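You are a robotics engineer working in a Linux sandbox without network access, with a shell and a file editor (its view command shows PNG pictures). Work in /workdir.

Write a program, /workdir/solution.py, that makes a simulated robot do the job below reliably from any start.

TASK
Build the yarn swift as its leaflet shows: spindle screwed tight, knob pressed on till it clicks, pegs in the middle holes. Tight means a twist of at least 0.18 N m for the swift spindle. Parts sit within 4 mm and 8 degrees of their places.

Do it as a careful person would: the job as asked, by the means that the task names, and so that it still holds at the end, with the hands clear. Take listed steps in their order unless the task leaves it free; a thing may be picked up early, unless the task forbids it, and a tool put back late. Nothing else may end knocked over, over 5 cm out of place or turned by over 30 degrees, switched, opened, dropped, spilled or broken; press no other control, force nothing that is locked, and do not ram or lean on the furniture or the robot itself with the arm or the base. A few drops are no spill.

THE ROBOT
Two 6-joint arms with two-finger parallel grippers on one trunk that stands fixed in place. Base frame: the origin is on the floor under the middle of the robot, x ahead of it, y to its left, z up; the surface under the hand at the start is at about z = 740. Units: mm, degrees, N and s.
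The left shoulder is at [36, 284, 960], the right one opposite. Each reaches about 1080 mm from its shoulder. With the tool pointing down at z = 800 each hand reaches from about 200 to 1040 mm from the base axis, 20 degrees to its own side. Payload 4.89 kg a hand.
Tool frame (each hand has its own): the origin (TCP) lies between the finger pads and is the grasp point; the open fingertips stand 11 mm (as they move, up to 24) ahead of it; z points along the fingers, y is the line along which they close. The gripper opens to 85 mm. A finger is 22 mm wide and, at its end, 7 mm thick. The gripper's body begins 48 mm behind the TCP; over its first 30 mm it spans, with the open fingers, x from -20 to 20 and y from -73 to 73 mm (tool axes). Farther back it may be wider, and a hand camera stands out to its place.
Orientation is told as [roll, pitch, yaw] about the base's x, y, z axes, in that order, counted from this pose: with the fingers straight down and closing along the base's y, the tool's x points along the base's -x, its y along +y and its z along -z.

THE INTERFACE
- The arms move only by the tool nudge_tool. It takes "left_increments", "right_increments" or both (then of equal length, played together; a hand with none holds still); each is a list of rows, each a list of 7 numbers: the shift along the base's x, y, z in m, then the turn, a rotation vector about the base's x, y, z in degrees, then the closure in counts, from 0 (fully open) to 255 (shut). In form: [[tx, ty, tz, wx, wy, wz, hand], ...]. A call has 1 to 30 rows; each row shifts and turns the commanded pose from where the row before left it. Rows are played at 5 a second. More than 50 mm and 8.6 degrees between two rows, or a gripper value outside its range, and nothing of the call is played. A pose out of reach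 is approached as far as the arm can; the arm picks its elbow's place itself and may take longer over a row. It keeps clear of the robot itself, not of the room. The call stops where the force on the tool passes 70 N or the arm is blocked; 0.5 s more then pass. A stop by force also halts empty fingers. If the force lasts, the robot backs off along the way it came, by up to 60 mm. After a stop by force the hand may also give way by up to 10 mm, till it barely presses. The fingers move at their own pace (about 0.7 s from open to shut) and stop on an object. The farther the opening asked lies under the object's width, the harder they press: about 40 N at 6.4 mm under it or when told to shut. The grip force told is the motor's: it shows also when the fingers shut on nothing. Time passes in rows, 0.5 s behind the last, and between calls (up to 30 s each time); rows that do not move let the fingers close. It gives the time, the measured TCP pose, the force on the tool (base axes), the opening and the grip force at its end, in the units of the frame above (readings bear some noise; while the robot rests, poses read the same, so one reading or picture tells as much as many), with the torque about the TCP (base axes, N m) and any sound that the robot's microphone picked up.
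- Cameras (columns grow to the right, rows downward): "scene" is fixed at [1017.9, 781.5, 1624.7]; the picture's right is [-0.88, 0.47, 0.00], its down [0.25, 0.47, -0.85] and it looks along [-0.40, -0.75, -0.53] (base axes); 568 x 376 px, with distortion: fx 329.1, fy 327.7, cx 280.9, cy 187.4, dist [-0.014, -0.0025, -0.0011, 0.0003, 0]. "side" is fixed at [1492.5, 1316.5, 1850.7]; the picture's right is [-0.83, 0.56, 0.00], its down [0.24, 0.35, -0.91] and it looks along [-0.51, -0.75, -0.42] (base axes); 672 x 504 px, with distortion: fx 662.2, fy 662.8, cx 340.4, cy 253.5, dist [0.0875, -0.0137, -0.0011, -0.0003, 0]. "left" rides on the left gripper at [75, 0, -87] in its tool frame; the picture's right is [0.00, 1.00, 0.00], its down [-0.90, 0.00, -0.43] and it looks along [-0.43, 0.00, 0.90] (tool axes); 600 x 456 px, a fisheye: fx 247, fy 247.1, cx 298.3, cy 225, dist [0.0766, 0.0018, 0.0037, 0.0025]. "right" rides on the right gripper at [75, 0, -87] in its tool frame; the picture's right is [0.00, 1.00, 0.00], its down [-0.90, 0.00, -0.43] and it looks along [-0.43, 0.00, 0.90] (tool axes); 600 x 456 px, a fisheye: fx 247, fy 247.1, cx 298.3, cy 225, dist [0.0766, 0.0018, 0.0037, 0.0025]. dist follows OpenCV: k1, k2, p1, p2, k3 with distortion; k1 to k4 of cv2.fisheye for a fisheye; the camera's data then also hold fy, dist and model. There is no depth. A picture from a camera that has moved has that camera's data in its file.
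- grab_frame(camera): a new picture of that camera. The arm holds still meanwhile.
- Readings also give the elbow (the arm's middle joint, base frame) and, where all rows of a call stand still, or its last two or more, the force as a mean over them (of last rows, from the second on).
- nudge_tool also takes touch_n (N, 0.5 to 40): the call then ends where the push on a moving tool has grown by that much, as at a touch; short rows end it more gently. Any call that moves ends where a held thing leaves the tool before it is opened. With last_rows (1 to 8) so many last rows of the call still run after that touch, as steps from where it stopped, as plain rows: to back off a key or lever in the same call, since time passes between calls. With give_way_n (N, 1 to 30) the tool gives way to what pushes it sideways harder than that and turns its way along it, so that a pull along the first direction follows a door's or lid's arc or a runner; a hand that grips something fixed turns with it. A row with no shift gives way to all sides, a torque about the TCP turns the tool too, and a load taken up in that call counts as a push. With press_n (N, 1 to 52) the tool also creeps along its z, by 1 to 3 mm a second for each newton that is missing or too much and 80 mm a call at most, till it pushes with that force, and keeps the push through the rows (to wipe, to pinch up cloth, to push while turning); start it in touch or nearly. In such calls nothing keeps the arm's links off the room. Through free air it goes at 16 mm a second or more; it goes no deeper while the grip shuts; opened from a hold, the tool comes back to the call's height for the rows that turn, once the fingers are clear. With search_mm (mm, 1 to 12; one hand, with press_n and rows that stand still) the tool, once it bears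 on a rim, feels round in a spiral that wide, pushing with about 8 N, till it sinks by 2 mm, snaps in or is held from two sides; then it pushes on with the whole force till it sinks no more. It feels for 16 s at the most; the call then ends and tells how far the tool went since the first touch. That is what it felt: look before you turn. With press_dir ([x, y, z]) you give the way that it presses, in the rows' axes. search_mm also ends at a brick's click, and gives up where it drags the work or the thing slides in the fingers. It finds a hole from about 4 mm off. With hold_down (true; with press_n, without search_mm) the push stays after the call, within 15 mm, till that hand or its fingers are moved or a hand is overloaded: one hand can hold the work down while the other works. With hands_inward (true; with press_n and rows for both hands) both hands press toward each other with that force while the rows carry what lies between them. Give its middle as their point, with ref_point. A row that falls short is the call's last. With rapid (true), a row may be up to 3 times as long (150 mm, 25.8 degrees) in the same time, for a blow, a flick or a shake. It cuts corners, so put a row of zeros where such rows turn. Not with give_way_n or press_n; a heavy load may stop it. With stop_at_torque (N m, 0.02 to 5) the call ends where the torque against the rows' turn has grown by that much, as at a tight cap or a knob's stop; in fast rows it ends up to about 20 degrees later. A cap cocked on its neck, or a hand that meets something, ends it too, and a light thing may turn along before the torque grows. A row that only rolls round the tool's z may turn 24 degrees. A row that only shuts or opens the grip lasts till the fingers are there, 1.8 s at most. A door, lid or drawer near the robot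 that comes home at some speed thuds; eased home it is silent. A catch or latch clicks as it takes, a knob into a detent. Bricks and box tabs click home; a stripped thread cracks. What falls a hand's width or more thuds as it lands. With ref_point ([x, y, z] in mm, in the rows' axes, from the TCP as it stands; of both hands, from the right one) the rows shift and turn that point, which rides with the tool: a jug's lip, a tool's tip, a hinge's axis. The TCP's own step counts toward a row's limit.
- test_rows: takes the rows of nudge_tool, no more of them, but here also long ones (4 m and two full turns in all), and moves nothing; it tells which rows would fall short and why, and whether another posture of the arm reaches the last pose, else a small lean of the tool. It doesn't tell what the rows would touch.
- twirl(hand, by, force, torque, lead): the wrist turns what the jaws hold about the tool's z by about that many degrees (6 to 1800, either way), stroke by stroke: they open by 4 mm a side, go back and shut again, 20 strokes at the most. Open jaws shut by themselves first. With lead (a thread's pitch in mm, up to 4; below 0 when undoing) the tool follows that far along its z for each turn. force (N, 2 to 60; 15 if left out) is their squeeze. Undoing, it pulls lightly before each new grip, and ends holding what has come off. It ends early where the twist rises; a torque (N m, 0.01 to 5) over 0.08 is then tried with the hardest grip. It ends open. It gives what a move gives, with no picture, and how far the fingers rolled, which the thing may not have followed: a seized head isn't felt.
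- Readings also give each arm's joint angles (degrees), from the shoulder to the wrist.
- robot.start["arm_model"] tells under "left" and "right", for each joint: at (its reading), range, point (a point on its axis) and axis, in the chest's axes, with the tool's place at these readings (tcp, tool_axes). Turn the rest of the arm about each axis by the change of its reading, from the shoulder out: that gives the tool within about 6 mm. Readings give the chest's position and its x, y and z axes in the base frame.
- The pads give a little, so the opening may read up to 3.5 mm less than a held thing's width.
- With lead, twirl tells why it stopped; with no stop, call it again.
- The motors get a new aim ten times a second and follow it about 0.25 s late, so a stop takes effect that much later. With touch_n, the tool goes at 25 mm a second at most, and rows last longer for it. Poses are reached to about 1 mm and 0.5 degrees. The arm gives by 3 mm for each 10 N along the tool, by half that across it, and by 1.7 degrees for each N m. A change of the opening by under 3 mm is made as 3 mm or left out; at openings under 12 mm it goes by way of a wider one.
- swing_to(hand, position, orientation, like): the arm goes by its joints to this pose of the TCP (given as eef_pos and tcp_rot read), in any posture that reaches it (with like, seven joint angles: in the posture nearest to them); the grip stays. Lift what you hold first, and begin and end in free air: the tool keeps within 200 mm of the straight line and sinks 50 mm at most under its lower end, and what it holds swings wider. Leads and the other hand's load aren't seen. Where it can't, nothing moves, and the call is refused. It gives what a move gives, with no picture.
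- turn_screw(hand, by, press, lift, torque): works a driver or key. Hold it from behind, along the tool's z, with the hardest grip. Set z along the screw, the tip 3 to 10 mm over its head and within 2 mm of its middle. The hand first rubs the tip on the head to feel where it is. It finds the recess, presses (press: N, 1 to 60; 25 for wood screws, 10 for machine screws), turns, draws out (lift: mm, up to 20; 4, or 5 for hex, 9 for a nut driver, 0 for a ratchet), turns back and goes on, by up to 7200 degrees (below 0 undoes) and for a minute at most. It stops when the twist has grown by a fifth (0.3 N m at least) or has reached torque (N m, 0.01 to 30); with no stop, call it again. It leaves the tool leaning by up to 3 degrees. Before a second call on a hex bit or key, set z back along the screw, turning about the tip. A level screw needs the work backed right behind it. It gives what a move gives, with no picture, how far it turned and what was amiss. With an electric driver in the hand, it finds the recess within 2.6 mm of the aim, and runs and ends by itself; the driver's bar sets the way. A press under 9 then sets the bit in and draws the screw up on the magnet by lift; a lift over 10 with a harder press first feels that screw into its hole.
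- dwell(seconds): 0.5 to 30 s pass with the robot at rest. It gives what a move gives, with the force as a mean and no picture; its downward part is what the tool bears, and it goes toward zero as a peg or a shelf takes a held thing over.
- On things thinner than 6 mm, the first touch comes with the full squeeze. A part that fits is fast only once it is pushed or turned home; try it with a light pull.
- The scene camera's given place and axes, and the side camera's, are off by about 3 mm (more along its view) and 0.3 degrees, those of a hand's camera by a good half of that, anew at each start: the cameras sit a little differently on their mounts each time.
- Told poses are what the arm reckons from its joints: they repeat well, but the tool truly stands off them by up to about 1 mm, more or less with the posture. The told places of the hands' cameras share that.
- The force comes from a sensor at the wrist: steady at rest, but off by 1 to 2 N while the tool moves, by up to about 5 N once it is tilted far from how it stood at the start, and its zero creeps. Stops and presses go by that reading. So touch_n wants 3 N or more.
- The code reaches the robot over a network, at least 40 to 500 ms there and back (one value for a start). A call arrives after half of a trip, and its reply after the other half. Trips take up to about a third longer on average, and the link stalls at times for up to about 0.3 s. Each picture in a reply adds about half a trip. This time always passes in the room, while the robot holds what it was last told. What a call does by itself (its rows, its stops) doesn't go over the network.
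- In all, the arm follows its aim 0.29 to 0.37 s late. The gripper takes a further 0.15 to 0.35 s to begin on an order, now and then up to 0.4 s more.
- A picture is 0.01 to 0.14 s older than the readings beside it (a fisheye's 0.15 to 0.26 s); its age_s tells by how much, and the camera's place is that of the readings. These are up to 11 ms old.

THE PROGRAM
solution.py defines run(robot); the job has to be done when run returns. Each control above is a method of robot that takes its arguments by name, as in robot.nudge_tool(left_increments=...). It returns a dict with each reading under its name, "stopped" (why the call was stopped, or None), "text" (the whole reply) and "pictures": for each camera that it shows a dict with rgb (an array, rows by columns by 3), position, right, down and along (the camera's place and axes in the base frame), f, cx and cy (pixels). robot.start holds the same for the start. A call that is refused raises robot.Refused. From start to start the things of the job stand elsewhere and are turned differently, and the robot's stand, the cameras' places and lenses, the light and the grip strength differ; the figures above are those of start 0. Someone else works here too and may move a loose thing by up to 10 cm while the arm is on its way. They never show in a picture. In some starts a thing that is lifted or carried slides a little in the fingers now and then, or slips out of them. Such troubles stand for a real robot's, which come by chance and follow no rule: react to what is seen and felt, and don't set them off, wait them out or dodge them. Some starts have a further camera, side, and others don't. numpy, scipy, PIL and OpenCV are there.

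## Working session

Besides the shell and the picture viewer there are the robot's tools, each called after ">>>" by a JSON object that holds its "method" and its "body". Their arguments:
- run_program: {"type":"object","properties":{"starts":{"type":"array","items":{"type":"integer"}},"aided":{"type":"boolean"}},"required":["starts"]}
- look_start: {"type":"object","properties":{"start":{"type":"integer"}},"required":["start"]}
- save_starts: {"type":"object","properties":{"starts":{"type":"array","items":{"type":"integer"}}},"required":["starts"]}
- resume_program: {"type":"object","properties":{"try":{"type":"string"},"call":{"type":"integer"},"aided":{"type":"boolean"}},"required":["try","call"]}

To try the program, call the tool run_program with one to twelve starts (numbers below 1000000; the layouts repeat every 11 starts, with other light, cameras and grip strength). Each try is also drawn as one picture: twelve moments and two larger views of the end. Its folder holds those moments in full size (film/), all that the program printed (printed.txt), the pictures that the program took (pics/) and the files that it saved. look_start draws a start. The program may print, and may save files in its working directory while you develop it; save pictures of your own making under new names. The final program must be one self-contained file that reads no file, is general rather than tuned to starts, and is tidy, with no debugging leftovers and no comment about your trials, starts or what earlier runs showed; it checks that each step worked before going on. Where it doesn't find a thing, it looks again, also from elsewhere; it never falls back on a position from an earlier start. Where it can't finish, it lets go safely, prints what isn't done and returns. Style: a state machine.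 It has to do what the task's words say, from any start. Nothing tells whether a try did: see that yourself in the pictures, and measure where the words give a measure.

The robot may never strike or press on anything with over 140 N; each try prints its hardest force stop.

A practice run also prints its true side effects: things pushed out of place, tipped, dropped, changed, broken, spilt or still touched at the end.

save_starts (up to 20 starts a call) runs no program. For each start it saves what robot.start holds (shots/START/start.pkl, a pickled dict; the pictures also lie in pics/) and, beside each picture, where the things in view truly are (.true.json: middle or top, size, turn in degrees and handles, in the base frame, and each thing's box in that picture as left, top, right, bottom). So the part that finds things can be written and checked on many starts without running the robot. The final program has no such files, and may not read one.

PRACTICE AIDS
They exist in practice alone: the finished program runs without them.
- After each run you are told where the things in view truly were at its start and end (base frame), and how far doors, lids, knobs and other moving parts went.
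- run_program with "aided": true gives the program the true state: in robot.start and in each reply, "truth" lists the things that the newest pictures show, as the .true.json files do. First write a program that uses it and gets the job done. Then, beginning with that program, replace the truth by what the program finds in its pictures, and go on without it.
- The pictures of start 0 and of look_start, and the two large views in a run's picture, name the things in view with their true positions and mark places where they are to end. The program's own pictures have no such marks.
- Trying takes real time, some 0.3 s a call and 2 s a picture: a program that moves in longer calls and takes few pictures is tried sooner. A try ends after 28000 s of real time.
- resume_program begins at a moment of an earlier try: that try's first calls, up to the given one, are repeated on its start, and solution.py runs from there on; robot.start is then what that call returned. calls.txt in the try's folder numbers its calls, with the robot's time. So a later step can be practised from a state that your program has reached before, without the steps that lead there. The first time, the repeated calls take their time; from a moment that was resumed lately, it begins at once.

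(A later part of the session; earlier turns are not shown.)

```bash
cd /workdir; wc -l src/*.py; cat src/p4.py
```

```text
  348 src/p1.py
  330 src/p2.py
  263 src/p3.py
  515 src/p4.py
  477 src/p5.py
 1933 total


# ---------------------------------------------------------------- planning

# A part at `source` is held by the tool at `pose`, where it is `width` wide; the jaws open `spare` wider for that.
Grip = collections.namedtuple('Grip', 'cost source pose width spare', defaults=(0,))
# If the `target` is the part's place in the swift, `step` is true, and it sits there on a `point` of a `host`.
Move = collections.namedtuple('Move', 'grip target step host point', defaults=(False, None, None))
# The shut fingers press on a part with the tool at `pose` and draw it along.
Drag = collections.namedtuple('Drag', 'pose shift')
# The swift's arms are turned about its spindle.
Turning = collections.namedtuple('Turning', 'grip angle')
HOVER = 35.0
LET_GO = 11.0


def grip_at(cost, source, point, R, width, depth):
    """The grip with given tool axes whose fingertips reach some depth past a point, or as far as the table allows."""
    tip = fingertip(width)
    pose = Pose(point - (tip - depth) * R[:, 2], R)
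    return Grip(cost, source, pose.raised(max(0, TABLE + 1.9 - pose.out(pads(width, tip).corners)[:, 2].min())), width)


def bar_grips(bar, for_fitting):
    """Ways to hold a bar. One that lies on a wrong face is taken high up, so that it can be tipped over."""
    kind, pose, usual = bar.kind, bar.pose, bar.as_usual > 0.7
    if for_fitting and not usual:
        return
    level = max((pose.R @ face for face in FACES), key=lambda R: R[2, 2])
    length, half_width, half_height = np.abs(level.T @ pose.R) @ kind.shape.half
    depth = kind.depth if usual else 8 - half_height
    offsets = [(40, 0)] if for_fitting else [(40, 0), (80, 4), (length - 17, 8)]
    for (offset, cost), end, away, lean in itertools.product(offsets, (0, 180), (0, 180), (0, 15, 30, 42, -15, -30)):
        yield grip_at(cost + abs(lean) / 4 + away / 20, pose, pose.p + offset * level @ towards(end),
                      level @ about_z(end) @ tool(away, (-lean, 0)), 2 * half_width, depth)


def round_grips(part, for_fitting):
    """Ways to hold a round part. Those for fitting let it be pressed into place."""
    kind = part.kind
    poses = [part.pose] + ([part.pose @ Pose(R=FLIPPED)] if kind in (WASHER, ROLLER) else [])
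    for pose in (p for p in poses if len(poses) == 1 or tilt(p.R[:, 2]) < 110):
        slant, way = tilt(pose.R[:, 2]), heading(-pose.R[:, 2])
        if slant < 20 or slant > 160:
            tools = [(abs(lean) / 2, tool(yaw, lean * towards(yaw)))
                     for yaw, lean in itertools.product(range(0, 360, 15), (0, 20, -20, 42, -42))]
        else:
            leans = [(slant - 35, 0), (slant - 45, 4), (slant - 28, 4)] if for_fitting else [(0, 0), (25, 6), (-25, 6)]
            tools = [(cost, tool(way + flip, lean * towards(way)))
                     for (lean, cost), flip in itertools.product(leans, (0, 180)) if lean < 65]
        for cost, R in tools:
            yield grip_at(cost, pose, pose.out([0, 0, kind.hold]), R, kind.width, kind.depth)
    if not for_fitting and 50 < tilt(part.pose.R[:, 2]) < 130:
        yield from makeshift_grips(part)


def makeshift_grips(part):
    """Further ways to hold a round part that lies in a tight spot: anywhere along its length, or by its two ends."""
    pose, shape = part.pose, part.shape
    bottom, top = shape.profile[[0, -1], 1]
    holds = [(8 + abs(z) / 4, z, width, 0) for z, width in shape.holds()] + [(10, (bottom + top) / 2, top - bottom, 90)]
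    for (cost, z, width, across), lean, flip in itertools.product(holds, (0, 25, -25, 42, -42), (0, 180)):
        way = heading(pose.R[:, 2]) + across
        for depth in (8, 3.5) if lean == 0 else (8,):
            yield grip_at(cost + abs(lean) / 4 + 8 - depth, pose, pose.out([0, 0, z]),
                          tool(way + flip, lean * towards(way)), width, depth)


def lays(part):
    """Axes with which a part may be put down, and how far above the table. A bar on a wrong face is let fall tilted."""
    kind, R = part.kind, part.pose.R
    if not kind.round:
        roll = 90 * round(heading([R[2, 2], R[2, 1]]) / 90)
        tips, drop = ([0], 0) if part.as_usual > 0.7 else ([50, -50], 4) if part.as_usual > -0.7 else ([65, -65], 21)
        turns = [about_z(part.pose.yaw + a) @ turn([roll + tip, 0, 0]) for a in range(-90, 90, 10) for tip in tips]
        return [axes for axes in turns if Thing(kind, Pose(R=axes)).as_usual > part.as_usual - 0.01], drop
    if tilt(R[:, 2]) < 20 or (tilt(R[:, 2]) > 160 and kind is not KNOB):
        return [stood_up(R) if tilt(R[:, 2]) < 20 else FLIPPED], 0
    level = about_z(heading(R[:, 2])) @ turn([0, 90 - tilt(R[:, 2]), 0]) @ about_z(-heading(R[:, 2])) @ R
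    return [about_z(a) @ level for a in range(-180, 180, 30)], 0


def misfit(thing, place):
    """How far a thing is from a place, where 1 stands for 4 mm or 8 degrees."""
    turning = turn_of(thing.pose.R @ place.R.T)
    if thing.kind.round:
        turning = turning - place.R[:, 2] * (turning @ place.R[:, 2])
    return max(norm(thing.pose.p - place.p) / 4, norm(turning) / 8)


def spokes(site, length, angles):
    """Points along lines that run out from a site at some angles."""
    return np.concatenate([site.p + np.arange(length, -1, -8)[:, None] * towards(site.yaw + a) for a in angles])


def feet_lines(site, angles=(0, 90, 180, 270)):
    return spokes(site, 112, angles)


def arm_lines(site):
    return spokes(site, 130, (45, 135, 225, 315))


def berth(kind):
    """How far a loose part must keep from the middle lines of the swift's feet and of its arms."""
    return 26 if kind.round else 21, 35 if kind in (KNOB, ROLLER, PEG) else 0


def steps_besides(parts):
    kinds = list(STEPS)
    for part in parts:
        kinds.remove(part.kind)
    return kinds


class Scene:
    """What is known of the table: the loose parts, the things that stay put, and the swift as far as it is built."""

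    def __init__(self):
        self.loose, self.fixtures, self.built = [], [], []
        self.clutter, self.inland, self.site = np.zeros((0, 3)), None, None
        self.tried_grips, self.missed_at, self.felt_home = [], [], None

    @property
    def things(self):
        return self.fixtures + self.built + self.loose

    @property
    def to_do(self):
        return steps_besides(self.built)

    @property
    def missing(self):
        return steps_besides(self.built + self.loose)

    @property
    def spinning(self):
        return [thing for thing in self.built if thing.kind in SPINNING]

    @property
    def skew(self):
        """How far the arms are turned from midway between the feet."""
        return wrap(self.fitted(LOWER_ARM).pose.yaw - self.site.yaw - 45, 90)

    def without(self, *left_out):
        return [thing for thing in self.things if thing not in left_out]

    def space(self, *left_out):
        return Space(self.without(*left_out), self.clutter)

    def fitted(self, kind):
        return next((thing for thing in self.built if thing.kind is kind), None)

    def in_block(self, thing):
        return thing.kind is PEG and tilt(thing.pose.R[:, 2]) < 20 and thing.pose.p[2] > TABLE + 20

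    def afloat(self, thing):
        return thing.skin[:, 2].min() - (HOLE_FLOOR if self.in_block(thing) else TABLE)

    def roller_on(self, peg):
        return [t for t in self.built if (peg.kind, t.kind) == (PEG, ROLLER) and norm(t.pose.p - peg.pose.p) < 40]

    def neighbour(self, part):
        """The nearest loose part, if it is near enough to keep the fingers from this one."""
        gaps = {t: t.distance(part.skin).min() for t in self.loose if t is not part and not self.in_block(t)}
        return min((t for t in gaps if gaps[t] < 45), key=gaps.get, default=None)

    def detect(self, views):
        """Find all things afresh."""
        top = Map(views).table_top()
        if top.sum() < 10000:
            return
        before, bars, upset = self.fixtures, [t for t in self.loose if not t.kind.round], self.site is not None
        self.inland, self.loose = Map.spacing(Map.XY[~top]) - Map.spacing(Map.XY[top]), []
        leaflets = search(Map(views, top), [LEAFLET], []) or [t for t in before if t.kind is LEAFLET]
        self.fixtures, plan = list(leaflets), Map(views, top & (Map.spacing(*[t.skin for t in leaflets]) > 9), leaflets)
        if self.built and not self.locate_swift(views):
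            self.search_swift(plan)
        exposed = [t for t in self.built if t.kind in (PEG, ROLLER) and not self.roller_on(t)]
        self.notice_unseated(views, [t for t in exposed if Evidence(views, t, self.things).votes < 0])
        self.notice_seated(views)
        self.loose += pick_out(views, bars, self.missing, self.things)
        self.loose += search(plan, [kind for kind in self.missing if not kind.round], self.things, TABLE, upset)
        self.fixtures += search(plan, [BLOCK], self.things) or [t for t in before if t.kind is BLOCK]
        pegs = [Thing(PEG, t.pose @ hole) for t in self.fixtures if t.kind is BLOCK for hole in BLOCK_HOLES]
        self.loose += pick_out(views, pegs, self.missing, self.things)
        self.loose += search(plan, self.missing, self.things)
        plan = Map(views, plan.area, self.things)
        for level in (0, 22, 40, 60) if upset else ():
            self.loose += search(plan, self.missing, self.things, TABLE + level, upset)
        self.clutter = Map(views, top, self.things).clutter(70 if leaflets else 280)

    def refit(self, views, thing, weights=None, reaches=COARSE):
        """Fit a thing to the views, if they bear it out. Gives the evidence."""
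        before, others = thing.pose, self.without(thing)
        if weights is None and abs(self.afloat(thing)) < 4:
            thing.pose = before.raised(-self.afloat(thing))
        fit(views, [(thing, resting(thing) if weights is None else weights)], others, reaches)
        evidence = Evidence(views, thing, others)
        if not evidence.good:
            thing.pose = before
        return evidence

    def review(self, view):
        """Bring the things near the camera up to date. One that has left its place is a setback, once a place."""
        for thing in self.loose + self.fixtures:
            distance = norm(thing.pose.p - view.camera.p)
            if thing.kind is not LEAFLET and distance < 450:
                evidence = Evidence([view], thing, self.things)
                if evidence.shown > 0.6 and distance < 330 and self.refit([view], thing).good:
                    continue
                gone = evidence.shown > 0.4 and evidence.bare > 0.4
                if gone and all(norm(thing.pose.p - p) > 6 for p in self.missed_at):
                    self.missed_at.append(thing.pose.p)
                    raise Setback(f'the {thing.kind.name} is no longer where it was')

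    def refit_piece(self, views, members, starts, weights, enough):
        """Fit parts as one piece, trying poses of the first until enough edges match. Tells if that worked."""
        first, others, tries = members[0].pose, self.without(*members), []
        shape = Group(members, first)
        for start in starts:
            piece = Thing(SWIFT, start, shape)
            fit(views, [(piece, weights)], others)
            evidence = Evidence(views, piece, others)
            tries.append((evidence.good, evidence.votes, piece.pose))
            if evidence.good and evidence.edges > enough:
                break
        good, _, pose = max(tries, key=lambda entry: entry[:2])
        for thing in members if good else ():
            thing.pose = pose @ first.inv() @ thing.pose
        return good

    def locate_swift(self, views):
        """Fit the swift to the views: its standing half, its spinning half, then each arm within the joint's play.

        Tells if the views bear out the upper of the halves.
        """
        standing, good = [thing for thing in self.built if thing.kind not in SPINNING], False
        for members, z, rocking in ((standing, SEATS[UPPER_FOOT].z, 0.01), (self.spinning, SEATS[LOWER_ARM].z, 1)):
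            if members:
                level = Pose([*members[0].pose.p[:2], z], about_z(members[0].pose.yaw))
                starts = [level.spun(spin) for spin in sorted(range(-42, 43, 6), key=abs)]
                good = self.refit_piece(views, members, starts, spread((4, 4, 0.2), (rocking, rocking, 4)), 0.55)
        for arm in self.spinning[:2] if good and len(self.spinning) > 1 else ():
            members = [arm] + [thing for thing in self.spinning[2:] if abs(arm.pose.into(thing.pose.p)[1]) < 20]
            starts = [arm.pose.spun(spin) for spin in (0, 1.5, -1.5)]
            self.refit_piece(views, members, starts, spread((0.7, 0.7, 0.2), (0.5, 0.5, 1.5)), 0.75)
        self.site = Pose([*self.built[0].pose.p[:2], TABLE], about_z(self.built[0].pose.yaw))
        return good

    def seated(self, views, part, host, point):
        """Tell whether the views show a part in a seat. If so, the part is put there."""
        before, part.pose = part.pose, self.seat(part.kind, host, point, part.pose.R)
        seat, play = part.pose, 0.01 if part.kind in (LOWER_FOOT, UPPER_FOOT) else 1
        evidence = self.refit(views, part, spread((2, 2, 0.3 * play), (play, play, 2)))
        if not evidence.good or evidence.colour < 0.35 or misfit(part, seat) > 0.8:
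            part.pose = before
        return part.pose is not before

    def notice_seated(self, views):
        """Find the part that is due if it is in its seat after all. A bar that merely fell there must be set anew."""
        for kind in self.to_do[:1] if self.built else ():
            for (host, point), yaw in itertools.product(self.free_seats(kind), (45, 135)):
                part = Thing(kind, self.site.spun(yaw))
                if self.seated(views, part, host, point):
                    (self.built if kind.round or kind is self.felt_home else self.loose).append(part)
                    return

    def notice_unseated(self, views, parts):
        """Count out those of some fitted parts that the views do not show in their seats. Gives them."""
        gone = []
        for part in parts:
            host, point = min(self.seats(part.kind), key=lambda seat: norm(seat[0].pose.out(seat[1]) - part.pose.p))
            if not self.seated(views, part, host, point):
                gone += [part] + self.roller_on(part)
        self.built = [thing for thing in self.built if thing not in gone]
        return gone

    def search_swift(self, plan):
        """Look for the swift where it is no longer in its place."""
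        places = [thing.pose for thing in self.built]
        for pose in plan.candidates(LOWER_FOOT, UPRIGHT, TABLE, self.fixtures, 4) + [places[0]]:
            for thing, place in zip(self.built, places):
                thing.pose = pose @ places[0].inv() @ place
            if self.locate_swift(plan.views):
                return

    def choose_site(self):
        """Pick the place and turn for the swift that has room, is in reach, and has the fewest parts in its way."""
        centres = Map.XY[::4, ::4].reshape(-1, 2)
        foot = next(t for t in self.loose if t.kind is LOWER_FOOT)
        centres = np.r_[[foot.pose.p[:2]], centres]
        centres = centres[(norm(centres - SHOULDER[:2]) < 830) & (self.inland[Map.cells(centres)] > 70)]
        standing = Map.spacing(self.clutter, *[t.skin for t in self.fixtures])
        tall = Map.spacing(self.clutter, *[t.skin for t in self.things if t.kind is LEAFLET or self.in_block(t)])
        parts = [(t, Map.spacing(t.skin)) for t in self.loose if t.kind is not LOWER_FOOT and not self.in_block(t)]
        best = []
        for spin in range(-90, 90, 5):
            site = Pose(R=about_z(foot.pose.yaw + spin))
            lower, feet, arms = (Map.cells(centres[:, None] + X[:, :2])
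                                 for X in (feet_lines(site, (0, 180)), feet_lines(site), arm_lines(site)))
            margin = np.min([standing[feet].min(1) - 17, tall[arms].min(1) - 18, self.inland[feet].min(1) - 6], 0)
            effort = 0.02 * norm(centres - foot.pose.p[:2]) + 0.01 * abs(spin)
            cost = effort + 4 * (effort > 0) + np.maximum(0, 200 - self.inland[Map.cells(centres)]) / 10
            for thing, spacing in parts:
                from_feet, from_arms = berth(thing.kind)
                room = spacing[lower if thing.kind is UPPER_FOOT else feet].min(1) - from_feet
                if thing.kind.round:
                    room = np.minimum(room, spacing[arms].min(1) - from_arms if from_arms else room)
                    cost += np.where(room < 4, 14, np.maximum(0, 14 - room) / 2)
                else:
                    margin = np.minimum(margin, room + 4)
            far = norm(centres[:, None] + spokes(site, 90, (45, 135, 225, 315))[:, :2] - SHOULDER[:2]).max(1)
            cost += np.maximum(0, 24 - margin) ** 2 / 8 + np.maximum(0, far - 850) ** 2 / 80 + 1000 * (margin < 4)
            best += [(cost[i], Pose([*centres[i], TABLE], site.R)) for i in np.argsort(cost)[:1]]
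        cost, self.site = min(best, key=lambda pair: pair[0], default=(1000, None))
        if cost >= 1000:
            raise Setback('there is no room to build the swift')

    def in_the_way(self, thing):
        if self.in_block(thing) or thing.kind is LOWER_FOOT:
            return False
        if thing.skin[:, 2].max() > TABLE + 62:
            return True
        spacing, (from_feet, from_arms) = Map.spacing(thing.skin), berth(thing.kind)
        feet = feet_lines(self.site, (0, 180)) if thing.kind is UPPER_FOOT else feet_lines(self.site)
        return (self.fitted(UPPER_FOOT) is None and spacing[Map.cells(feet)].min() < from_feet - 2
                or self.fitted(UPPER_ARM) is None and spacing[Map.cells(arm_lines(self.site))].min() < from_arms)

    def seat(self, kind, host, point, R):
        """The pose of a part on its host, with its axes as near to R as the seat allows."""
        if host is None:
            p, yaw, period = self.site.p + kind.shape.half[2] * UP, self.site.yaw, 180
        else:
            p = vec(*host.pose.out(point)[:2], SEATS[kind].z)
            yaw, period = (self.site.yaw + 45, 90) if kind is LOWER_ARM else (host.pose.yaw + 90, 180)
        if kind.round:
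            return Pose(p, stood_up(R))
        return Pose(p, about_z(heading(R[:, 0]) + wrap(yaw - heading(R[:, 0]), period)) @ kind.rests[0])

    def seats(self, kind):
        """The hosts and their points on which a kind of part can sit."""
        if kind not in SEATS:
            return [(None, None)]
        return [(host, point) for host in self.built if host.kind in SEATS[kind].hosts for point in SEATS[kind].points]

    def free_seats(self, kind):
        taken = [thing.pose.p for thing in self.built if thing.kind is kind]
        return [(host, point) for host, point in self.seats(kind)
                if all(norm((p - host.pose.out(point))[:2]) > 20 for p in taken)]

    def usable_grips(self, part, space, for_fitting, roll):
        """The grips that have room and have not failed twice, cheapest first."""
        usable = []
        for grip in (round_grips if part.kind.round else bar_grips)(part, for_fitting):
            posture, tried = Posture(grip.pose), sum(apart(grip.pose, pose) < 30 for pose in self.tried_grips)
            for spare, cost in ((16, 0), (8, 6)) if posture.spare > 4 and tried < 2 else ():
                room = space.access(grip.pose, grip.width, spare, HOVER)
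                if room > 0:
                    cost += grip.cost + 1.5 * (Space.PLENTY - room) + max(0, 25 - posture.spare) / 3
                    cost += abs(posture.roll - roll) / 90 + abs(posture.roll) / 60 + 8 * tried
                    usable.append(grip._replace(cost=cost, spare=spare))
                    break
        return sorted(usable, key=lambda grip: grip.cost)

    def plan(self, part, roll):
        """Take a part to its seat if it is due and can be gripped for that; else get it to a better place, or None."""
        def uncovered(planner):
            return functools.partial(self.plan_uncovering, planner)

        planners = [self.plan_fitting, uncovered(self.plan_fitting)] if part.kind is self.to_do[0] else []
        planners += [functools.partial(self.plan_shift, limit=limit) for limit in (10, 40)]
        if part.kind.round:
            planners += [self.plan_shift, uncovered(self.plan_shift), self.plan_drag, uncovered(self.plan_drag)]
        else:
            planners += [self.plan_drag, self.plan_shift]
        return next(filter(None, (planner(part, roll) for planner in planners)), None)

    def plan_fitting(self, part, roll):
        """The best move that takes a part straight to a seat, or None."""
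        kind, space, least, best = part.kind, self.space(part), math.inf, None
        rise = (SEATS[kind].lead if kind in SEATS else 0) + 14
        seats = [(host, point, self.space(part, host) if kind in (SPINDLE, WASHER) else space)
                 for host, point in self.free_seats(kind)]
        for grip in self.usable_grips(part, space, True, roll)[:12]:
            if grip.cost >= least or (kind.round and tilt(grip.source.R[:, 2]) > 135):
                continue
            grip_roll = Posture(grip.pose).roll
            for (host, point, around), spin in itertools.product(seats, range(0, 360, 15 if kind.round else 90)):
                target = self.seat(kind, host, point, about_z(spin) @ grip.source.R)
                there = target @ grip.source.inv() @ grip.pose
                posture = Posture(there)
                cost = grip.cost + abs(posture.roll - grip_roll) / 60 + max(0, 40 - posture.spare) / 4
                if cost < least:
                    room = around.access(there, grip.width, LET_GO, rise)
                    cost += (Space.PLENTY - room) / 2
                    if room > 0 and cost < least:
                        least, best = cost, Move(grip, target, True, host, point)
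        return best

    def spots(self, part):
        """Free places on the table for a part, best first."""
        kind, R, (turns, drop) = part.kind, part.pose.R, lays(part)
        spacing = Map.spacing(self.clutter, *[t.skin for t in self.without(part)])
        from_feet, from_arms = berth(kind)
        spacing = np.minimum(spacing, Map.spacing(feet_lines(self.site)) - from_feet + 8)
        spacing = np.minimum(spacing, Map.spacing(arm_lines(self.site)) - from_arms + 8) if from_arms else spacing
        centres = Map.XY[::6, ::6].reshape(-1, 2)
        centres = centres[(norm(centres - SHOULDER[:2]) < 960) & (self.inland[Map.cells(centres)] > 45)]
        spots = []
        for axes in turns:
            skin = kind.shape.skin @ axes.T
            cells = Map.cells(centres[:, None] + skin[::5, :2])
            room = spacing[cells].min(1)
            cost = norm(centres - part.pose.p[:2]) / 15 + norm(turn_of(axes @ R.T)) / 20
            cost += np.maximum(0, 34 - room) / 1.5 + np.maximum(0, 40 - self.inland[cells].min(1)) / 8
            cost += np.maximum(0, norm(centres - SHOULDER[:2]) - 860) / 6
            z = TABLE + drop - skin[:, 2].min()
            spots += [(cost[i], (*centres[i], z), axes) for i in np.flatnonzero(room > 13)]
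        return [Pose(p, axes) for _, p, axes in sorted(spots, key=lambda spot: spot[0])[:400]]

    def plan_shift(self, part, roll, limit=None):
        """The best move that puts a part on a free spot, or None.

        With a limit, there must be a grip for fitting it from that spot which costs less.
        """
        kind, space = part.kind, self.space(part)
        options = self.usable_grips(part, space, False, roll)
        for spot in self.spots(part) if options else ():
            if limit and not any(grip.cost < limit for grip in self.usable_grips(Thing(kind, spot), space, True, roll)):
                continue
            spins = sorted(range(-180, 180, 30), key=abs) if tilt(spot.R[:, 2]) < 20 and kind.round else [0]
            for grip, spin in itertools.product(options[:40], spins):
                shift = spot.spun(spin) @ part.pose.inv()
                if space.access((shift @ grip.pose).raised(0.5), grip.width, LET_GO, HOVER) > 3:
                    return Move(grip, shift @ grip.source)
        return None

    def bar_pulls(self, bar):
        """The nearer end of a bar, and how far it can be drawn towards the robot."""
        ends = [bar.pose.out([side * (bar.shape.half[0] - 14), 0, 0]) for side in (-1, 1)]
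        point = min(ends, key=lambda p: norm(p - SHOULDER)) + bar.shape.half[2] * UP
        way, free = -outward(point), Map.spacing(self.clutter, *[t.skin for t in self.without(bar)])
        pulls = [d for d in range(15, 76, 10) if free[Map.cells(point + np.arange(d + 1)[:, None] * way)].min() > 24]
        return [(point, pull * way) for pull in pulls[-1:]]

    def round_pulls(self, part):
        """Points on top of a low round part, and shifts that would draw it into the open without making it roll."""
        skin, space, axis = part.skin, self.space(part), part.pose.R[:, 2]
        middle, pulls = (skin.min(0) + skin.max(0)) / 2, []
        ways = [towards(heading(axis) + angle) for angle in range(0, 360, 180 if abs(axis[2]) < 0.7 else 30)]
        for way, pull in itertools.product(ways, (55, 40, 28)) if np.ptp(skin[:, 2]) < 34 else ():
            point = middle + 0.4 * ((skin - middle) @ way).max() * way
            point[2] = skin[norm((skin - point)[:, :2]) < 9, 2].max(initial=middle[2])
            rooms = [space.clearance(part.shape, part.pose.moved(d * way)) - d / 5 for d in np.linspace(0, pull, 5)[1:]]
            if min(rooms) > -2 and self.inland[Map.cells(middle + pull * way)] > 24:
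                pulls.append((pull + rooms[-1], point, pull * way))
        return [option[1:] for option in sorted(pulls, key=lambda option: -option[0])]

    def plan_drag(self, part, roll):
        """A drag that draws a far bar in or a round part out of a tight spot, or None."""
        space = self.space(part)
        for point, shift in self.round_pulls(part) if part.kind.round else self.bar_pulls(part):
            for lean, twist in itertools.product((20, 30, 40, 47), (0, 160, -160)):
                R = tool(heading(-shift) + twist, lean * unit(-shift))
                tips = pads(0, fingertip(0)).corners @ R.T
                pose = Pose(point - tips[tips[:, 2] < tips[:, 2].min() + 3].mean(0), R)
                if all(space.access(pose.moved(t * shift), 0, 0, 20) > 0 for t in (0, 0.5, 1)):
                    return Drag(pose, shift)
        return None

    def spin_arms(self, angle):
        for thing in self.spinning:
            thing.pose = thing.pose.spun(angle, self.site.p)

    def plan_turning(self, angle):
        """The best way to turn the arms by an angle, by a roller or else by an arm, or None."""
        hub, arc = self.site.p, np.linspace(0, angle, 2 + int(abs(angle) / 6))[1:]
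        beside, around = Space(self.fixtures + self.loose, self.clutter), self.space(*self.spinning)
        if any(beside.clearance(thing.shape, thing.pose.spun(a, hub)) < 2 for thing in self.spinning for a in arc):
            return None
        options = [(grip.cost + 20 * (thing.kind is not ROLLER), grip)
                   for thing in self.spinning if thing.kind is not PEG
                   for grip in self.usable_grips(thing, self.space(thing), False, 0)[:4]]
        for _, grip in sorted(options, key=lambda option: option[0]):
            if all(around.access(grip.pose.spun(a, hub), grip.width, LET_GO, HOVER) > 0 for a in arc):
                return Turning(grip, angle)
        return None

    def plan_uncovering(self, planner, part, roll):
        """A turn of the arms after which a planner finds a move for a part that they keep the hand from, or None."""
        if self.fitted(UPPER_ARM) is None:
            return None
        near = norm((part.pose.p - self.site.p)[:2]) < 190
        for angle in [-self.skew] * int(abs(self.skew) > 8) + [22, -22, 45, -45] * int(near):
            self.spin_arms(angle)
            move = planner(part, roll)
            self.spin_arms(-angle)
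            turning = move and self.plan_turning(angle)
            if turning:
                return turning
        return None

    def viewpoint(self, point, distance, yaw):
        """A tool pose from which the camera sees a point from above, turned as near to a yaw as may be, or None."""
        space, screens = self.space(), [t for t in self.fixtures if t.kind is LEAFLET]
        twists = (0, 45, -45, 90, -90, 135, -135, 180)
        for margin, back, lean, twist in itertools.product((25, 0), (0, 50, 100), (0, 15, 30, 45), twists):
            R = tool(yaw + twist, lean * outward(point))
            eye = point - (distance + back) * R @ vec(-0.25, 0, 0.97)
            pose = Pose(eye - R @ CAMERA, R)
            hidden = any(t.shape.hides(t.pose.into([point]), t.pose.into(eye), margin)[0] for t in screens)
            if pose.p[2] > TABLE + 135 and not hidden and Posture(pose).spare > 12 and space.room(pose, OPEN) > 10:
                return pose
        return None
```

```bash
cd /workdir; cat src/p5.py
```

```text
# ---------------------------------------------------------------- the job

PARKED = vec(450, -620, 1200)
SURVEY = [(440, 130, 0), (440, -130, 0), (680, -100, 0), (860, -70, 25), (900, 130, 20), (700, 130, 0)]  # x, y, lean
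SURVEY_HEIGHT, TRAVEL_HEIGHT = TABLE + 320, TABLE + 160
TIGHT = 0.18  # N m
PATIENCE = 14  # setbacks and side moves that one step may take
NEARER = 0.9  # mm by which a seat on an arm, seen past the part held over it, looks nearer to the camera than it is
ASIDE = [(0, 0, 0), (-1.3, 0, 0), (1.3, 0, 0), (0, 1.3, 0), (0, -1.3, 0)]  # aims for such a seat; x is to the camera


class Job:
    """The state machine. Each state is a method that gives the next state, or raises a Setback."""

    def __init__(self, robot):
        self.robot, self.hand, self.scene = robot, Hand(robot, 'left'), Scene()
        self.views, self.twists, self.focus = [], [], None
        self.part = self.move = self.held = None
        self.calibrated = self.checked = False
        self.surveys = self.progress = self.efforts = self.tries = self.misses = self.screwed = self.presses = 0

    def run(self):
        state = self.park
        while state is not None:
            try:
                state = state()
            except (Setback, ValueError) as setback:  # a fit or a choice that has nothing to go on gives the latter
                print(f'Setback: {setback}.')
                self.efforts += 1
                state = self.recover if self.efforts < PATIENCE + 3 else None
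        self.report()

    def report(self):
        undone = [f'the {kind.name} is not fitted' for kind in dict.fromkeys(self.scene.to_do)]
        undone += ['the spindle is not tight'] * (not self.tight) + ['the knob has not clicked'] * (not self.clicked)
        undone += ['the finished swift has not passed its check'] * (not undone and not self.checked)
        print(f'Not done: {"; ".join(undone)}.' if undone else 'The yarn swift is built.')

    # ---- helpers

    @property
    def tight(self):
        """The twist is read three times in a row. Where the jaws keep slipping, a smaller margin has to do."""
        best = max((np.mean(self.twists[i - 3:i]) for i in range(3, len(self.twists) + 1)), default=0)
        return best > TIGHT * (1.8 if len(self.twists) < 30 else 1.3)

    @property
    def clicked(self):
        """The knob snaps as it goes home, and pops if an arm levers it off again."""
        sounds = [sound for sound in self.hand.sounds if sound in ('snap', 'click', 'pop')]
        return self.scene.fitted(KNOB) is not None and sounds[-1:] not in ([], ['pop'])

    @property
    def holding(self):
        return self.held is not None and self.hand.holds(self.move.grip.width)

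    @property
    def lead(self):
        """How far the held part slides down into its place."""
        kind = self.part.kind
        sinks = kind in SEATS and (self.move.step or (kind.round and self.move.target.p[2] > TABLE + 24))
        return SEATS[kind].lead if sinks else 0

    def travel(self, goal):
        hand = self.hand
        if self.held is None:
            hand.go(*self.scene.space().route(hand.aim, goal, hand.gap, None, TRAVEL_HEIGHT))
        else:
            load = Thing(self.part.kind, self.held)
            hand.go(*self.scene.space(self.part).route(hand.aim, goal, hand.gap, load), step=15)

    def look_from(self, pose):
        self.travel(pose)
        if self.hand.closure:
            self.hand.open_to(OPEN)
        return self.hand.look()

    def look_at(self, point, distance, yaw):
        pose = self.scene.viewpoint(point, distance, yaw)
        if pose is None:
            raise Setback('there is no place to look from')
        return self.look_from(pose)

    def find_swift(self, *views):
        if self.scene.built and not self.scene.locate_swift(views):
            raise Setback('the swift is not seen where it stood')

    def find_part(self, view):
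        if not self.scene.refit([view], self.part).good:
            raise Setback(f'the {self.part.kind.name} is not seen where it lay')

    def find_held(self, view):
        """Measure how the part sits in the jaws. It can only have slid between the pads or swung about them."""
        part, tool_pose = self.part, self.hand.pose
        part.pose = expected = tool_pose @ self.held

        def slide(pose):
            return 4 * apart(pose, expected)

        evidence = self.scene.refit([view], part, spread((1, 0.5, 0.15), (0.3, 0.3, 0.5), tool_pose.R), FINE)
        if not evidence.good or evidence.edges < 0.55 or norm(part.pose.p - expected.p) > 0.8:
            tries = [(evidence, part.pose)]
            for sunk, swung in itertools.product((0, 4, 8), (0, 5, -5, 12, -12, 24, -24, 38, -38)):
                part.pose = (tool_pose @ Pose(R=turn([0, swung, 0])) @ self.held).raised(-sunk)
                tries.append((self.scene.refit([view], part, spread((4, 0.5, 4), (0.5, 6, 1), tool_pose.R)), part.pose))
            evidence, part.pose = max(tries, key=lambda pair: (pair[0].good, pair[0].votes - slide(pair[1])))
        if not evidence.good:
            part.pose = expected
            raise Setback(f'the {part.kind.name} is not seen in the jaws')
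        self.held = tool_pose.inv() @ part.pose

    def take_hold(self, kind, pose, width):
        """From above a tool pose, go down to it and shut the jaws."""
        hand = self.hand
        hand.settle(pose.raised(HOVER - 8))
        if hand.feel_down(pose.p[2], touch=6) and hand.pose.p[2] > pose.p[2] + 1.5:
            raise Setback(f'the hand met something on its way to the {kind.name}')
        hand.settle(pose)
        hand.open_to(0)
        if not hand.holds(width):
            raise Setback(f'the hand did not get hold of the {kind.name}')

    def let_go(self, rise):
        """Open and rise. If one finger is under the part, draw it out first."""
        hand, self.held = self.hand, None
        hand.open_to(hand.gap + LET_GO)
        clear = hand.aim.moved(-20 * hand.aim.R[:, 2] * (abs(hand.aim.R[2, 1]) > 0.6))
        hand.go(clear, clear.raised(rise), step=15)

    # ---- states: finding things

    def park(self):
        other = Hand(self.robot, 'right')
        for hand in (other, self.hand):
            hand.go(hand.aim.raised(max(0, TABLE + 380 - hand.aim.p[2])))
        other.go(Pose(PARKED, other.aim.R))
        return self.survey

    def survey(self):
        yaw = (0, -60, 60)[self.surveys % 3]
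        self.surveys += 1
        self.views = [self.look_from(Pose((x, y, SURVEY_HEIGHT), tool(yaw, (lean, 0)))) for x, y, lean in SURVEY]
        self.scene.detect(self.views)
        if not self.calibrated and any(not thing.kind.round for thing in self.scene.loose):
            return self.calibrate
        return self.look_closer if self.scene.missing else self.choose

    def look_closer(self):
        """Parts are missing: look from two more sides at the last places of work and at what covers the table."""
        scene = self.scene
        if scene.inland is None:
            raise Setback('the table is not seen')
        covered = scene.clutter[(scene.clutter[:, 2] < TABLE + 20) & (norm(scene.clutter - SHOULDER) < 1100)]
        places, visited = [p for p in (self.focus, scene.site and scene.site.p) if p is not None], []
        for place in places + sorted(covered, key=lambda p: norm(p - SHOULDER)):
            if len(visited) < 3 and all(norm(place - p) > 150 for p in visited) and scene.viewpoint(place, 280, 0):
                self.views += [self.look_at(place, 280, yaw) for yaw in (-90, 90)]
                visited.append(place)
        scene.detect(self.views)
        return self.choose if self.calibrated else self.calibrate

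    def calibrate(self):
        """Learn how the camera sits on the hand, from views of the same things with the hand turned."""
        scene, hand = self.scene, self.hand
        bars = [thing for thing in scene.loose if not thing.kind.round]
        if not bars:
            raise Setback('neither a foot nor an arm is to be seen')
        bar = min(bars, key=lambda thing: norm(thing.pose.p - SHOULDER))
        views = [self.look_at(bar.pose.p, 220, yaw) for yaw in (0, 110, -110)]
        near = [t for t in scene.things if t.kind is not LEAFLET and norm(t.pose.p - bar.pose.p) < 200]
        for thing in near:
            thing.pose = thing.pose.raised(-scene.afloat(thing))
        guesses = [(thing, resting(thing, sag=0.02)) for thing in near]
        fit(views, guesses, scene.without(*near), WIDE, spread((2.5, 2.5, 5), (0.3, 0.3, 0.3)))
        if not all(Evidence([view], bar, scene.things).good for view in views):
            raise Setback(f'the views of the {bar.kind.name} do not agree')
        hand.mount, self.calibrated = views[0].told.inv() @ views[0].camera, True
        for view in self.views:
            view.camera = view.told @ hand.mount
        scene.detect(self.views)
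        return self.look_closer if scene.missing else self.choose

    # ---- states: moving one part

    def choose(self):
        """Decide what comes next: finishing the last step, clearing the site, or the next part of the leaflet."""
        scene = self.scene
        if len(scene.built) > self.progress:
            self.progress, self.efforts, scene.tried_grips = len(scene.built), 0, []
        if self.efforts >= PATIENCE:
            return self.leave
        if scene.fitted(SPINDLE) and not self.tight:
            return self.screw
        if scene.fitted(KNOB) and not self.clicked and self.presses < 3:
            return self.press_knob
        if not scene.to_do:
            return self.inspect
        kind = scene.to_do[0]
        parts = [thing for thing in scene.loose if thing.kind is kind]
        if not parts:
            raise Setback(f'the {kind.name} is not to be seen')
        if not scene.built:
            scene.choose_site()
        blocking = [thing for thing in scene.loose if thing.kind is not kind and scene.in_the_way(thing)]
        self.part = min(blocking or parts, key=lambda thing: norm(thing.pose.p - scene.site.p))
        if self.part.kind is LOWER_FOOT and misfit(self.part, scene.seat(kind, None, None, self.part.pose.R)) < 0.3:
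            return self.count_in
        return self.examine

    def examine(self):
        self.focus = self.part.pose.p
        view = self.look_at(self.focus, 220 if self.part.kind.round else 270, yaw_and_lean(self.hand.aim.R)[0])
        self.scene.review(view)
        self.find_part(view)
        return self.plan

    def plan(self):
        """Find a way to move the part. If there is none, the loose part next to it has to be moved first."""
        scene, part = self.scene, self.part
        self.move = scene.plan(part, Posture(self.hand.aim).roll)
        if isinstance(self.move, Move):
            part.pose = self.move.grip.source
            self.efforts += not self.move.step
            return self.pick
        self.efforts += 1
        if self.move:
            return self.drag if isinstance(self.move, Drag) else self.turn_arms
        self.part = scene.neighbour(part)
        if self.part is None or self.efforts >= PATIENCE:
            raise Setback(f'there is no way to take the {part.kind.name}')
        return self.examine

    def turn_arms(self):
        hand, scene, (grip, angle) = self.hand, self.scene, self.move
        hand.open_to(grip.width + grip.spare)
        self.travel(grip.pose.raised(HOVER))
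        self.take_hold(SWIFT, grip.pose, grip.width)
        hand.play([grip.pose.spun(a, scene.site.p) for a in np.linspace(0, angle, 3 + int(abs(angle) / 1.5))])
        scene.spin_arms(angle)
        self.let_go(45)
        self.find_swift(hand.look())
        return self.choose

    def drag(self):
        """Draw a part that cannot be gripped along the table, with the shut fingers pressed on it."""
        hand, (pose, shift) = self.hand, self.move
        hand.open_to(0)
        self.travel(pose.raised(20))
        self.find_part(hand.look())
        if not hand.feel_down(pose.p[2] - 9, touch=3, step=3):
            raise Setback(f'the fingers did not meet the {self.part.kind.name}')
        force = 4 if self.part.kind.round else 7
        hand.press(force)
        hand.press(force, path(hand.aim, hand.aim.moved(shift), 6))
        hand.go(hand.aim.raised(25), step=10)
        self.scene.loose.remove(self.part)
        return self.survey

    def pick(self):
        hand, scene, part, grip = self.hand, self.scene, self.part, self.move.grip
        scene.tried_grips.append(grip.pose)
        if part.kind is KNOB:
            hand.sounds = []
        hand.open_to(grip.width + grip.spare)
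        self.travel(grip.pose.raised(HOVER))
        view = hand.look()
        scene.review(view)
        self.find_part(view)
        if misfit(part, grip.source) > 1.5:
            self.efforts += 1
            return self.plan
        self.take_hold(part.kind, part.pose @ grip.source.inv() @ grip.pose, grip.width)
        scene.refit([hand.look()], part)
        self.move, self.held = self.move._replace(grip=grip._replace(source=part.pose)), hand.pose.inv() @ part.pose
        return self.carry

    def carry(self):
        self.tries = self.misses = 0
        self.travel((self.move.target @ self.held.inv()).raised(self.lead + 12))
        return self.align

    def align(self):
        """Over the target, measure the held part and its seat in one picture."""
        hand, scene, part, move = self.hand, self.scene, self.part, self.move
        if not self.holding:
            raise Setback(f'the {part.kind.name} has slipped out')
        view, self.focus = hand.look(), move.target.p
        self.find_held(view)
        if move.host is not None:
            self.find_swift(view)
            play = 1 if move.host.kind is PEG else 0.3
            evidence = scene.refit([view], move.host, spread((0.5, 0.5, 0.1), (play, play, 0.3)), FINE)
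            if move.host.kind is PEG and evidence.votes < -25:
                raise Setback('the peg is not seen under the roller')
            self.move = move._replace(target=scene.seat(part.kind, move.host, move.point, part.pose.R))
        goal = self.move.target @ self.held.inv()
        if norm(turn_of(goal.R @ hand.aim.R.T)) > 3 or norm(goal.raised(self.lead + 12).p - hand.aim.p) > 6:
            self.tries += 1
            if self.tries > 6:
                raise Setback(f'the {part.kind.name} does not keep still')
            hand.go(goal.raised(self.lead + 12), step=10)
            return self.align
        return self.lower

    def lower(self):
        """Let the part down by touch. If it stops on a rim, feel round for the way in.

        A push on an arm can lever the knob off, so pegs and rollers are lifted instead and tried a little aside.
        """
        hand, part = self.hand, self.part
        goal, on_arm = self.move.target @ self.held.inv(), self.move.step and part.kind in (PEG, ROLLER)
        if on_arm:
            sight = about_z(heading(goal.out(CAMERA) - self.move.target.p))
            goal = goal.moved(sight @ (ASIDE[self.misses] - vec(NEARER, 0, 0)))
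        bottom = goal.raised(0 if on_arm else -2)
        above, inside = goal.raised(self.lead + 5), bottom.raised(max(0, self.lead - 3))
        hand.settle(above)
        hand.play(path(above, inside, 1.5) + path(inside, bottom, 4), touch_n=5)
        for _ in range(2 if self.lead else 0):
            if self.holding and hand.pose.p[2] > goal.p[2] + 3:
                hand.feel_down(bottom.p[2], touch=4 if on_arm else 6, step=1.5 if on_arm else 3)
            if self.holding and hand.pose.p[2] > goal.p[2] + 3 and not on_arm:
                hand.press(10, search_mm=3.5)
        if not self.holding:
            raise Setback(f'the {part.kind.name} has slipped out')
        if hand.pose.p[2] < goal.p[2] + (5.5 if on_arm and self.clicked else 3):
            return self.release
        hand.play([hand.aim] * 2)
        hand.go(hand.aim.raised(goal.p[2] + self.lead + 12 - hand.aim.p[2]), step=2 if on_arm else 10)
        self.misses += 1
        if self.misses == len(ASIDE):
            raise Setback(f'the {part.kind.name} does not go into its place')
        return self.align

    def release(self):
        """Let go, and see that the part stays where it was put."""
        hand, scene, part, move = self.hand, self.scene, self.part, self.move
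        part.pose = move.target
        self.let_go(45)
        if not part.kind.round and part.as_usual < 0.9:
            scene.loose.remove(part)
            return self.survey
        view = hand.look()
        if not move.step:
            self.find_part(view)
            return self.choose
        scene.felt_home = part.kind
        self.find_swift(view)
        if not scene.seated([view], part, move.host, move.point):
            raise Setback(f'the {part.kind.name} is not seen in its place')
        return self.count_in

    def count_in(self):
        self.scene.loose.remove(self.part)
        self.scene.built.append(self.part)
        return self.choose

    # ---- states: making fast

    def screw(self):
        """Turn the spindle in, stroke by stroke. Pressing down keeps the feet from turning along."""
        hand, scene, spindle = self.hand, self.scene, self.scene.fitted(SPINDLE)
        self.focus, space = spindle.pose.p, scene.space(spindle, scene.fitted(LOWER_FOOT), scene.fitted(UPPER_FOOT))

        def grip(roll):
            hub = max(SCREWED_HOME + 1.5, SEATS[SPINDLE].z - self.screwed / 300)
            pose = Pose([*spindle.pose.p[:2], hub + 19], tool(0))
            return pose.spun(roll - Posture(pose).swing)

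        free = itertools.groupby(range(160, -161, -8), lambda roll: space.room(grip(roll), SPINDLE.width, LET_GO) > 0)
        rolls = max((list(group) for is_free, group in free if is_free), key=len, default=[])
        if len(rolls) < 6:
            raise Setback('there is no room to turn the spindle')
        hand.open_to(SPINDLE.width + LET_GO + 5)
        self.travel(grip(rolls[0]).raised(HOVER + 10))
        self.find_swift(hand.look())
        self.take_hold(SPINDLE, grip(rolls[0]), SPINDLE.width)
        while not self.stroke(rolls[-1]):
            if self.screwed > 3000:
                self.screwed = 1100
                raise Setback('the spindle does not get tight')
            hand.open_to(SPINDLE.width + LET_GO)
            hand.play([grip(roll) for roll in rolls[::-2] + rolls[:1]])
            hand.settle(grip(rolls[0]))
            hand.open_to(0)
            if not hand.holds(SPINDLE.width):
                raise Setback('the hand did not get hold of the spindle')
        spindle.pose = Pose([*spindle.pose.p[:2], SCREWED_HOME], stood_up(spindle.pose.R))
        self.let_go(50)
        self.find_swift(hand.look())
        return self.choose

    def stroke(self, last_roll):
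        """Turn the held spindle clockwise until the wrist's roll is used up: fast at first, in small steps at last.

        Tells whether it got tight.
        """
        hand, resisted = self.hand, False
        hand.press(6)
        zero = hand.read('moment')[2]
        while not self.tight:
            roll = Posture(hand.aim).roll
            if roll - last_roll < 4:
                return False
            step, rows = (1.5, 2) if resisted else (23 if self.screwed < 1100 else 5, 30)
            angles = np.linspace(0, roll - last_roll, 1 + math.ceil((roll - last_roll) / step))[1:rows + 1]
            stopped = hand.press(6, [hand.aim.spun(-angle) for angle in angles], stop_at_torque=1 if resisted else 0.12)
            self.screwed += roll - Posture(hand.aim).roll
            twist = hand.read('moment')[2] - zero
            if resisted:
                self.twists.append(twist)
            resisted = bool(stopped) or twist > 0.08
        return True

    def press_knob(self):
        """Press on the knob with the shut fingers, harder and harder, until it clicks."""
        hand, scene, knob = self.hand, self.scene, self.scene.fitted(KNOB)
        self.focus, space = knob.pose.p, scene.space(knob)
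        height = (KNOB.shape.profile[-1, 1] + fingertip(0)) * UP
        turns = [tool(yaw_and_lean(hand.aim.R)[0] + twist) for twist in sorted(range(-180, 180, 30), key=abs)]
        R = next((R for R in turns if space.access(Pose(knob.pose.p + height, R), 0, 0, 20) > 0), None)
        if R is None:
            raise Setback('there is no room to press the knob')
        if hand.aim.p[2] < knob.pose.p[2] + height[2] + 10:
            hand.go(hand.aim.raised(30))
        hand.open_to(0)
        self.travel(Pose(knob.pose.p + height, R).raised(20))
        self.find_swift(hand.look())
        hand.settle(Pose(knob.pose.p + height, R).raised(6))
        hand.feel_down(hand.aim.p[2] - 10, step=2)
        for force in (20, 27, 34, 40, 46, 52, 52):
            if not self.clicked:
                hand.press(force)
        self.presses = 0 if self.clicked else self.presses + 1
        hand.go(hand.aim.raised(40), step=10)
        return self.choose

    # ---- states: ending

    def inspect(self):
        """Look the swift over from three sides. Its arms are to stand midway between the feet, as in the leaflet."""
        scene = self.scene
        self.focus = scene.site.p + 70 * UP
        views = [self.look_at(self.focus, 280, yaw) for yaw in (-110, 0, 110)]
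        self.find_swift(*views)
        for part in scene.notice_unseated(views, [thing for thing in scene.built if thing.kind in (PEG, ROLLER)]):
            raise Setback(f'a {part.kind.name} is not seen in its place')
        self.move = abs(scene.skew) > 3 and scene.plan_turning(-scene.skew)
        if self.move:
            self.efforts += 1
            return self.turn_arms
        self.checked = abs(scene.skew) < 6
        return self.leave

    def recover(self):
        """Get the hand free: put back what it holds, or else set it down where it is."""
        hand, part = self.hand, self.part
        if self.holding:
            if self.move.target is not self.move.grip.source:
                self.move = Move(self.move.grip, self.move.grip.source)
                return self.carry
            hand.feel_down(hand.aim.p[2] - (hand.pose @ self.held).out(part.shape.skin)[:, 2].min() + TABLE - 3)
        if self.held is not None:
            self.focus = vec(*(hand.pose @ self.held).p[:2], TABLE)
        if hand.closure == 255 and hand.gap > 5:
            self.let_go(0)
        self.held, self.scene.loose = None, [thing for thing in self.scene.loose if thing is not part]
        return self.survey if self.efforts < PATIENCE else self.leave

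    def leave(self):
        self.travel(Pose((*SURVEY[0][:2], SURVEY_HEIGHT), tool(0)))


def run(robot):
    Job(robot).run()
```

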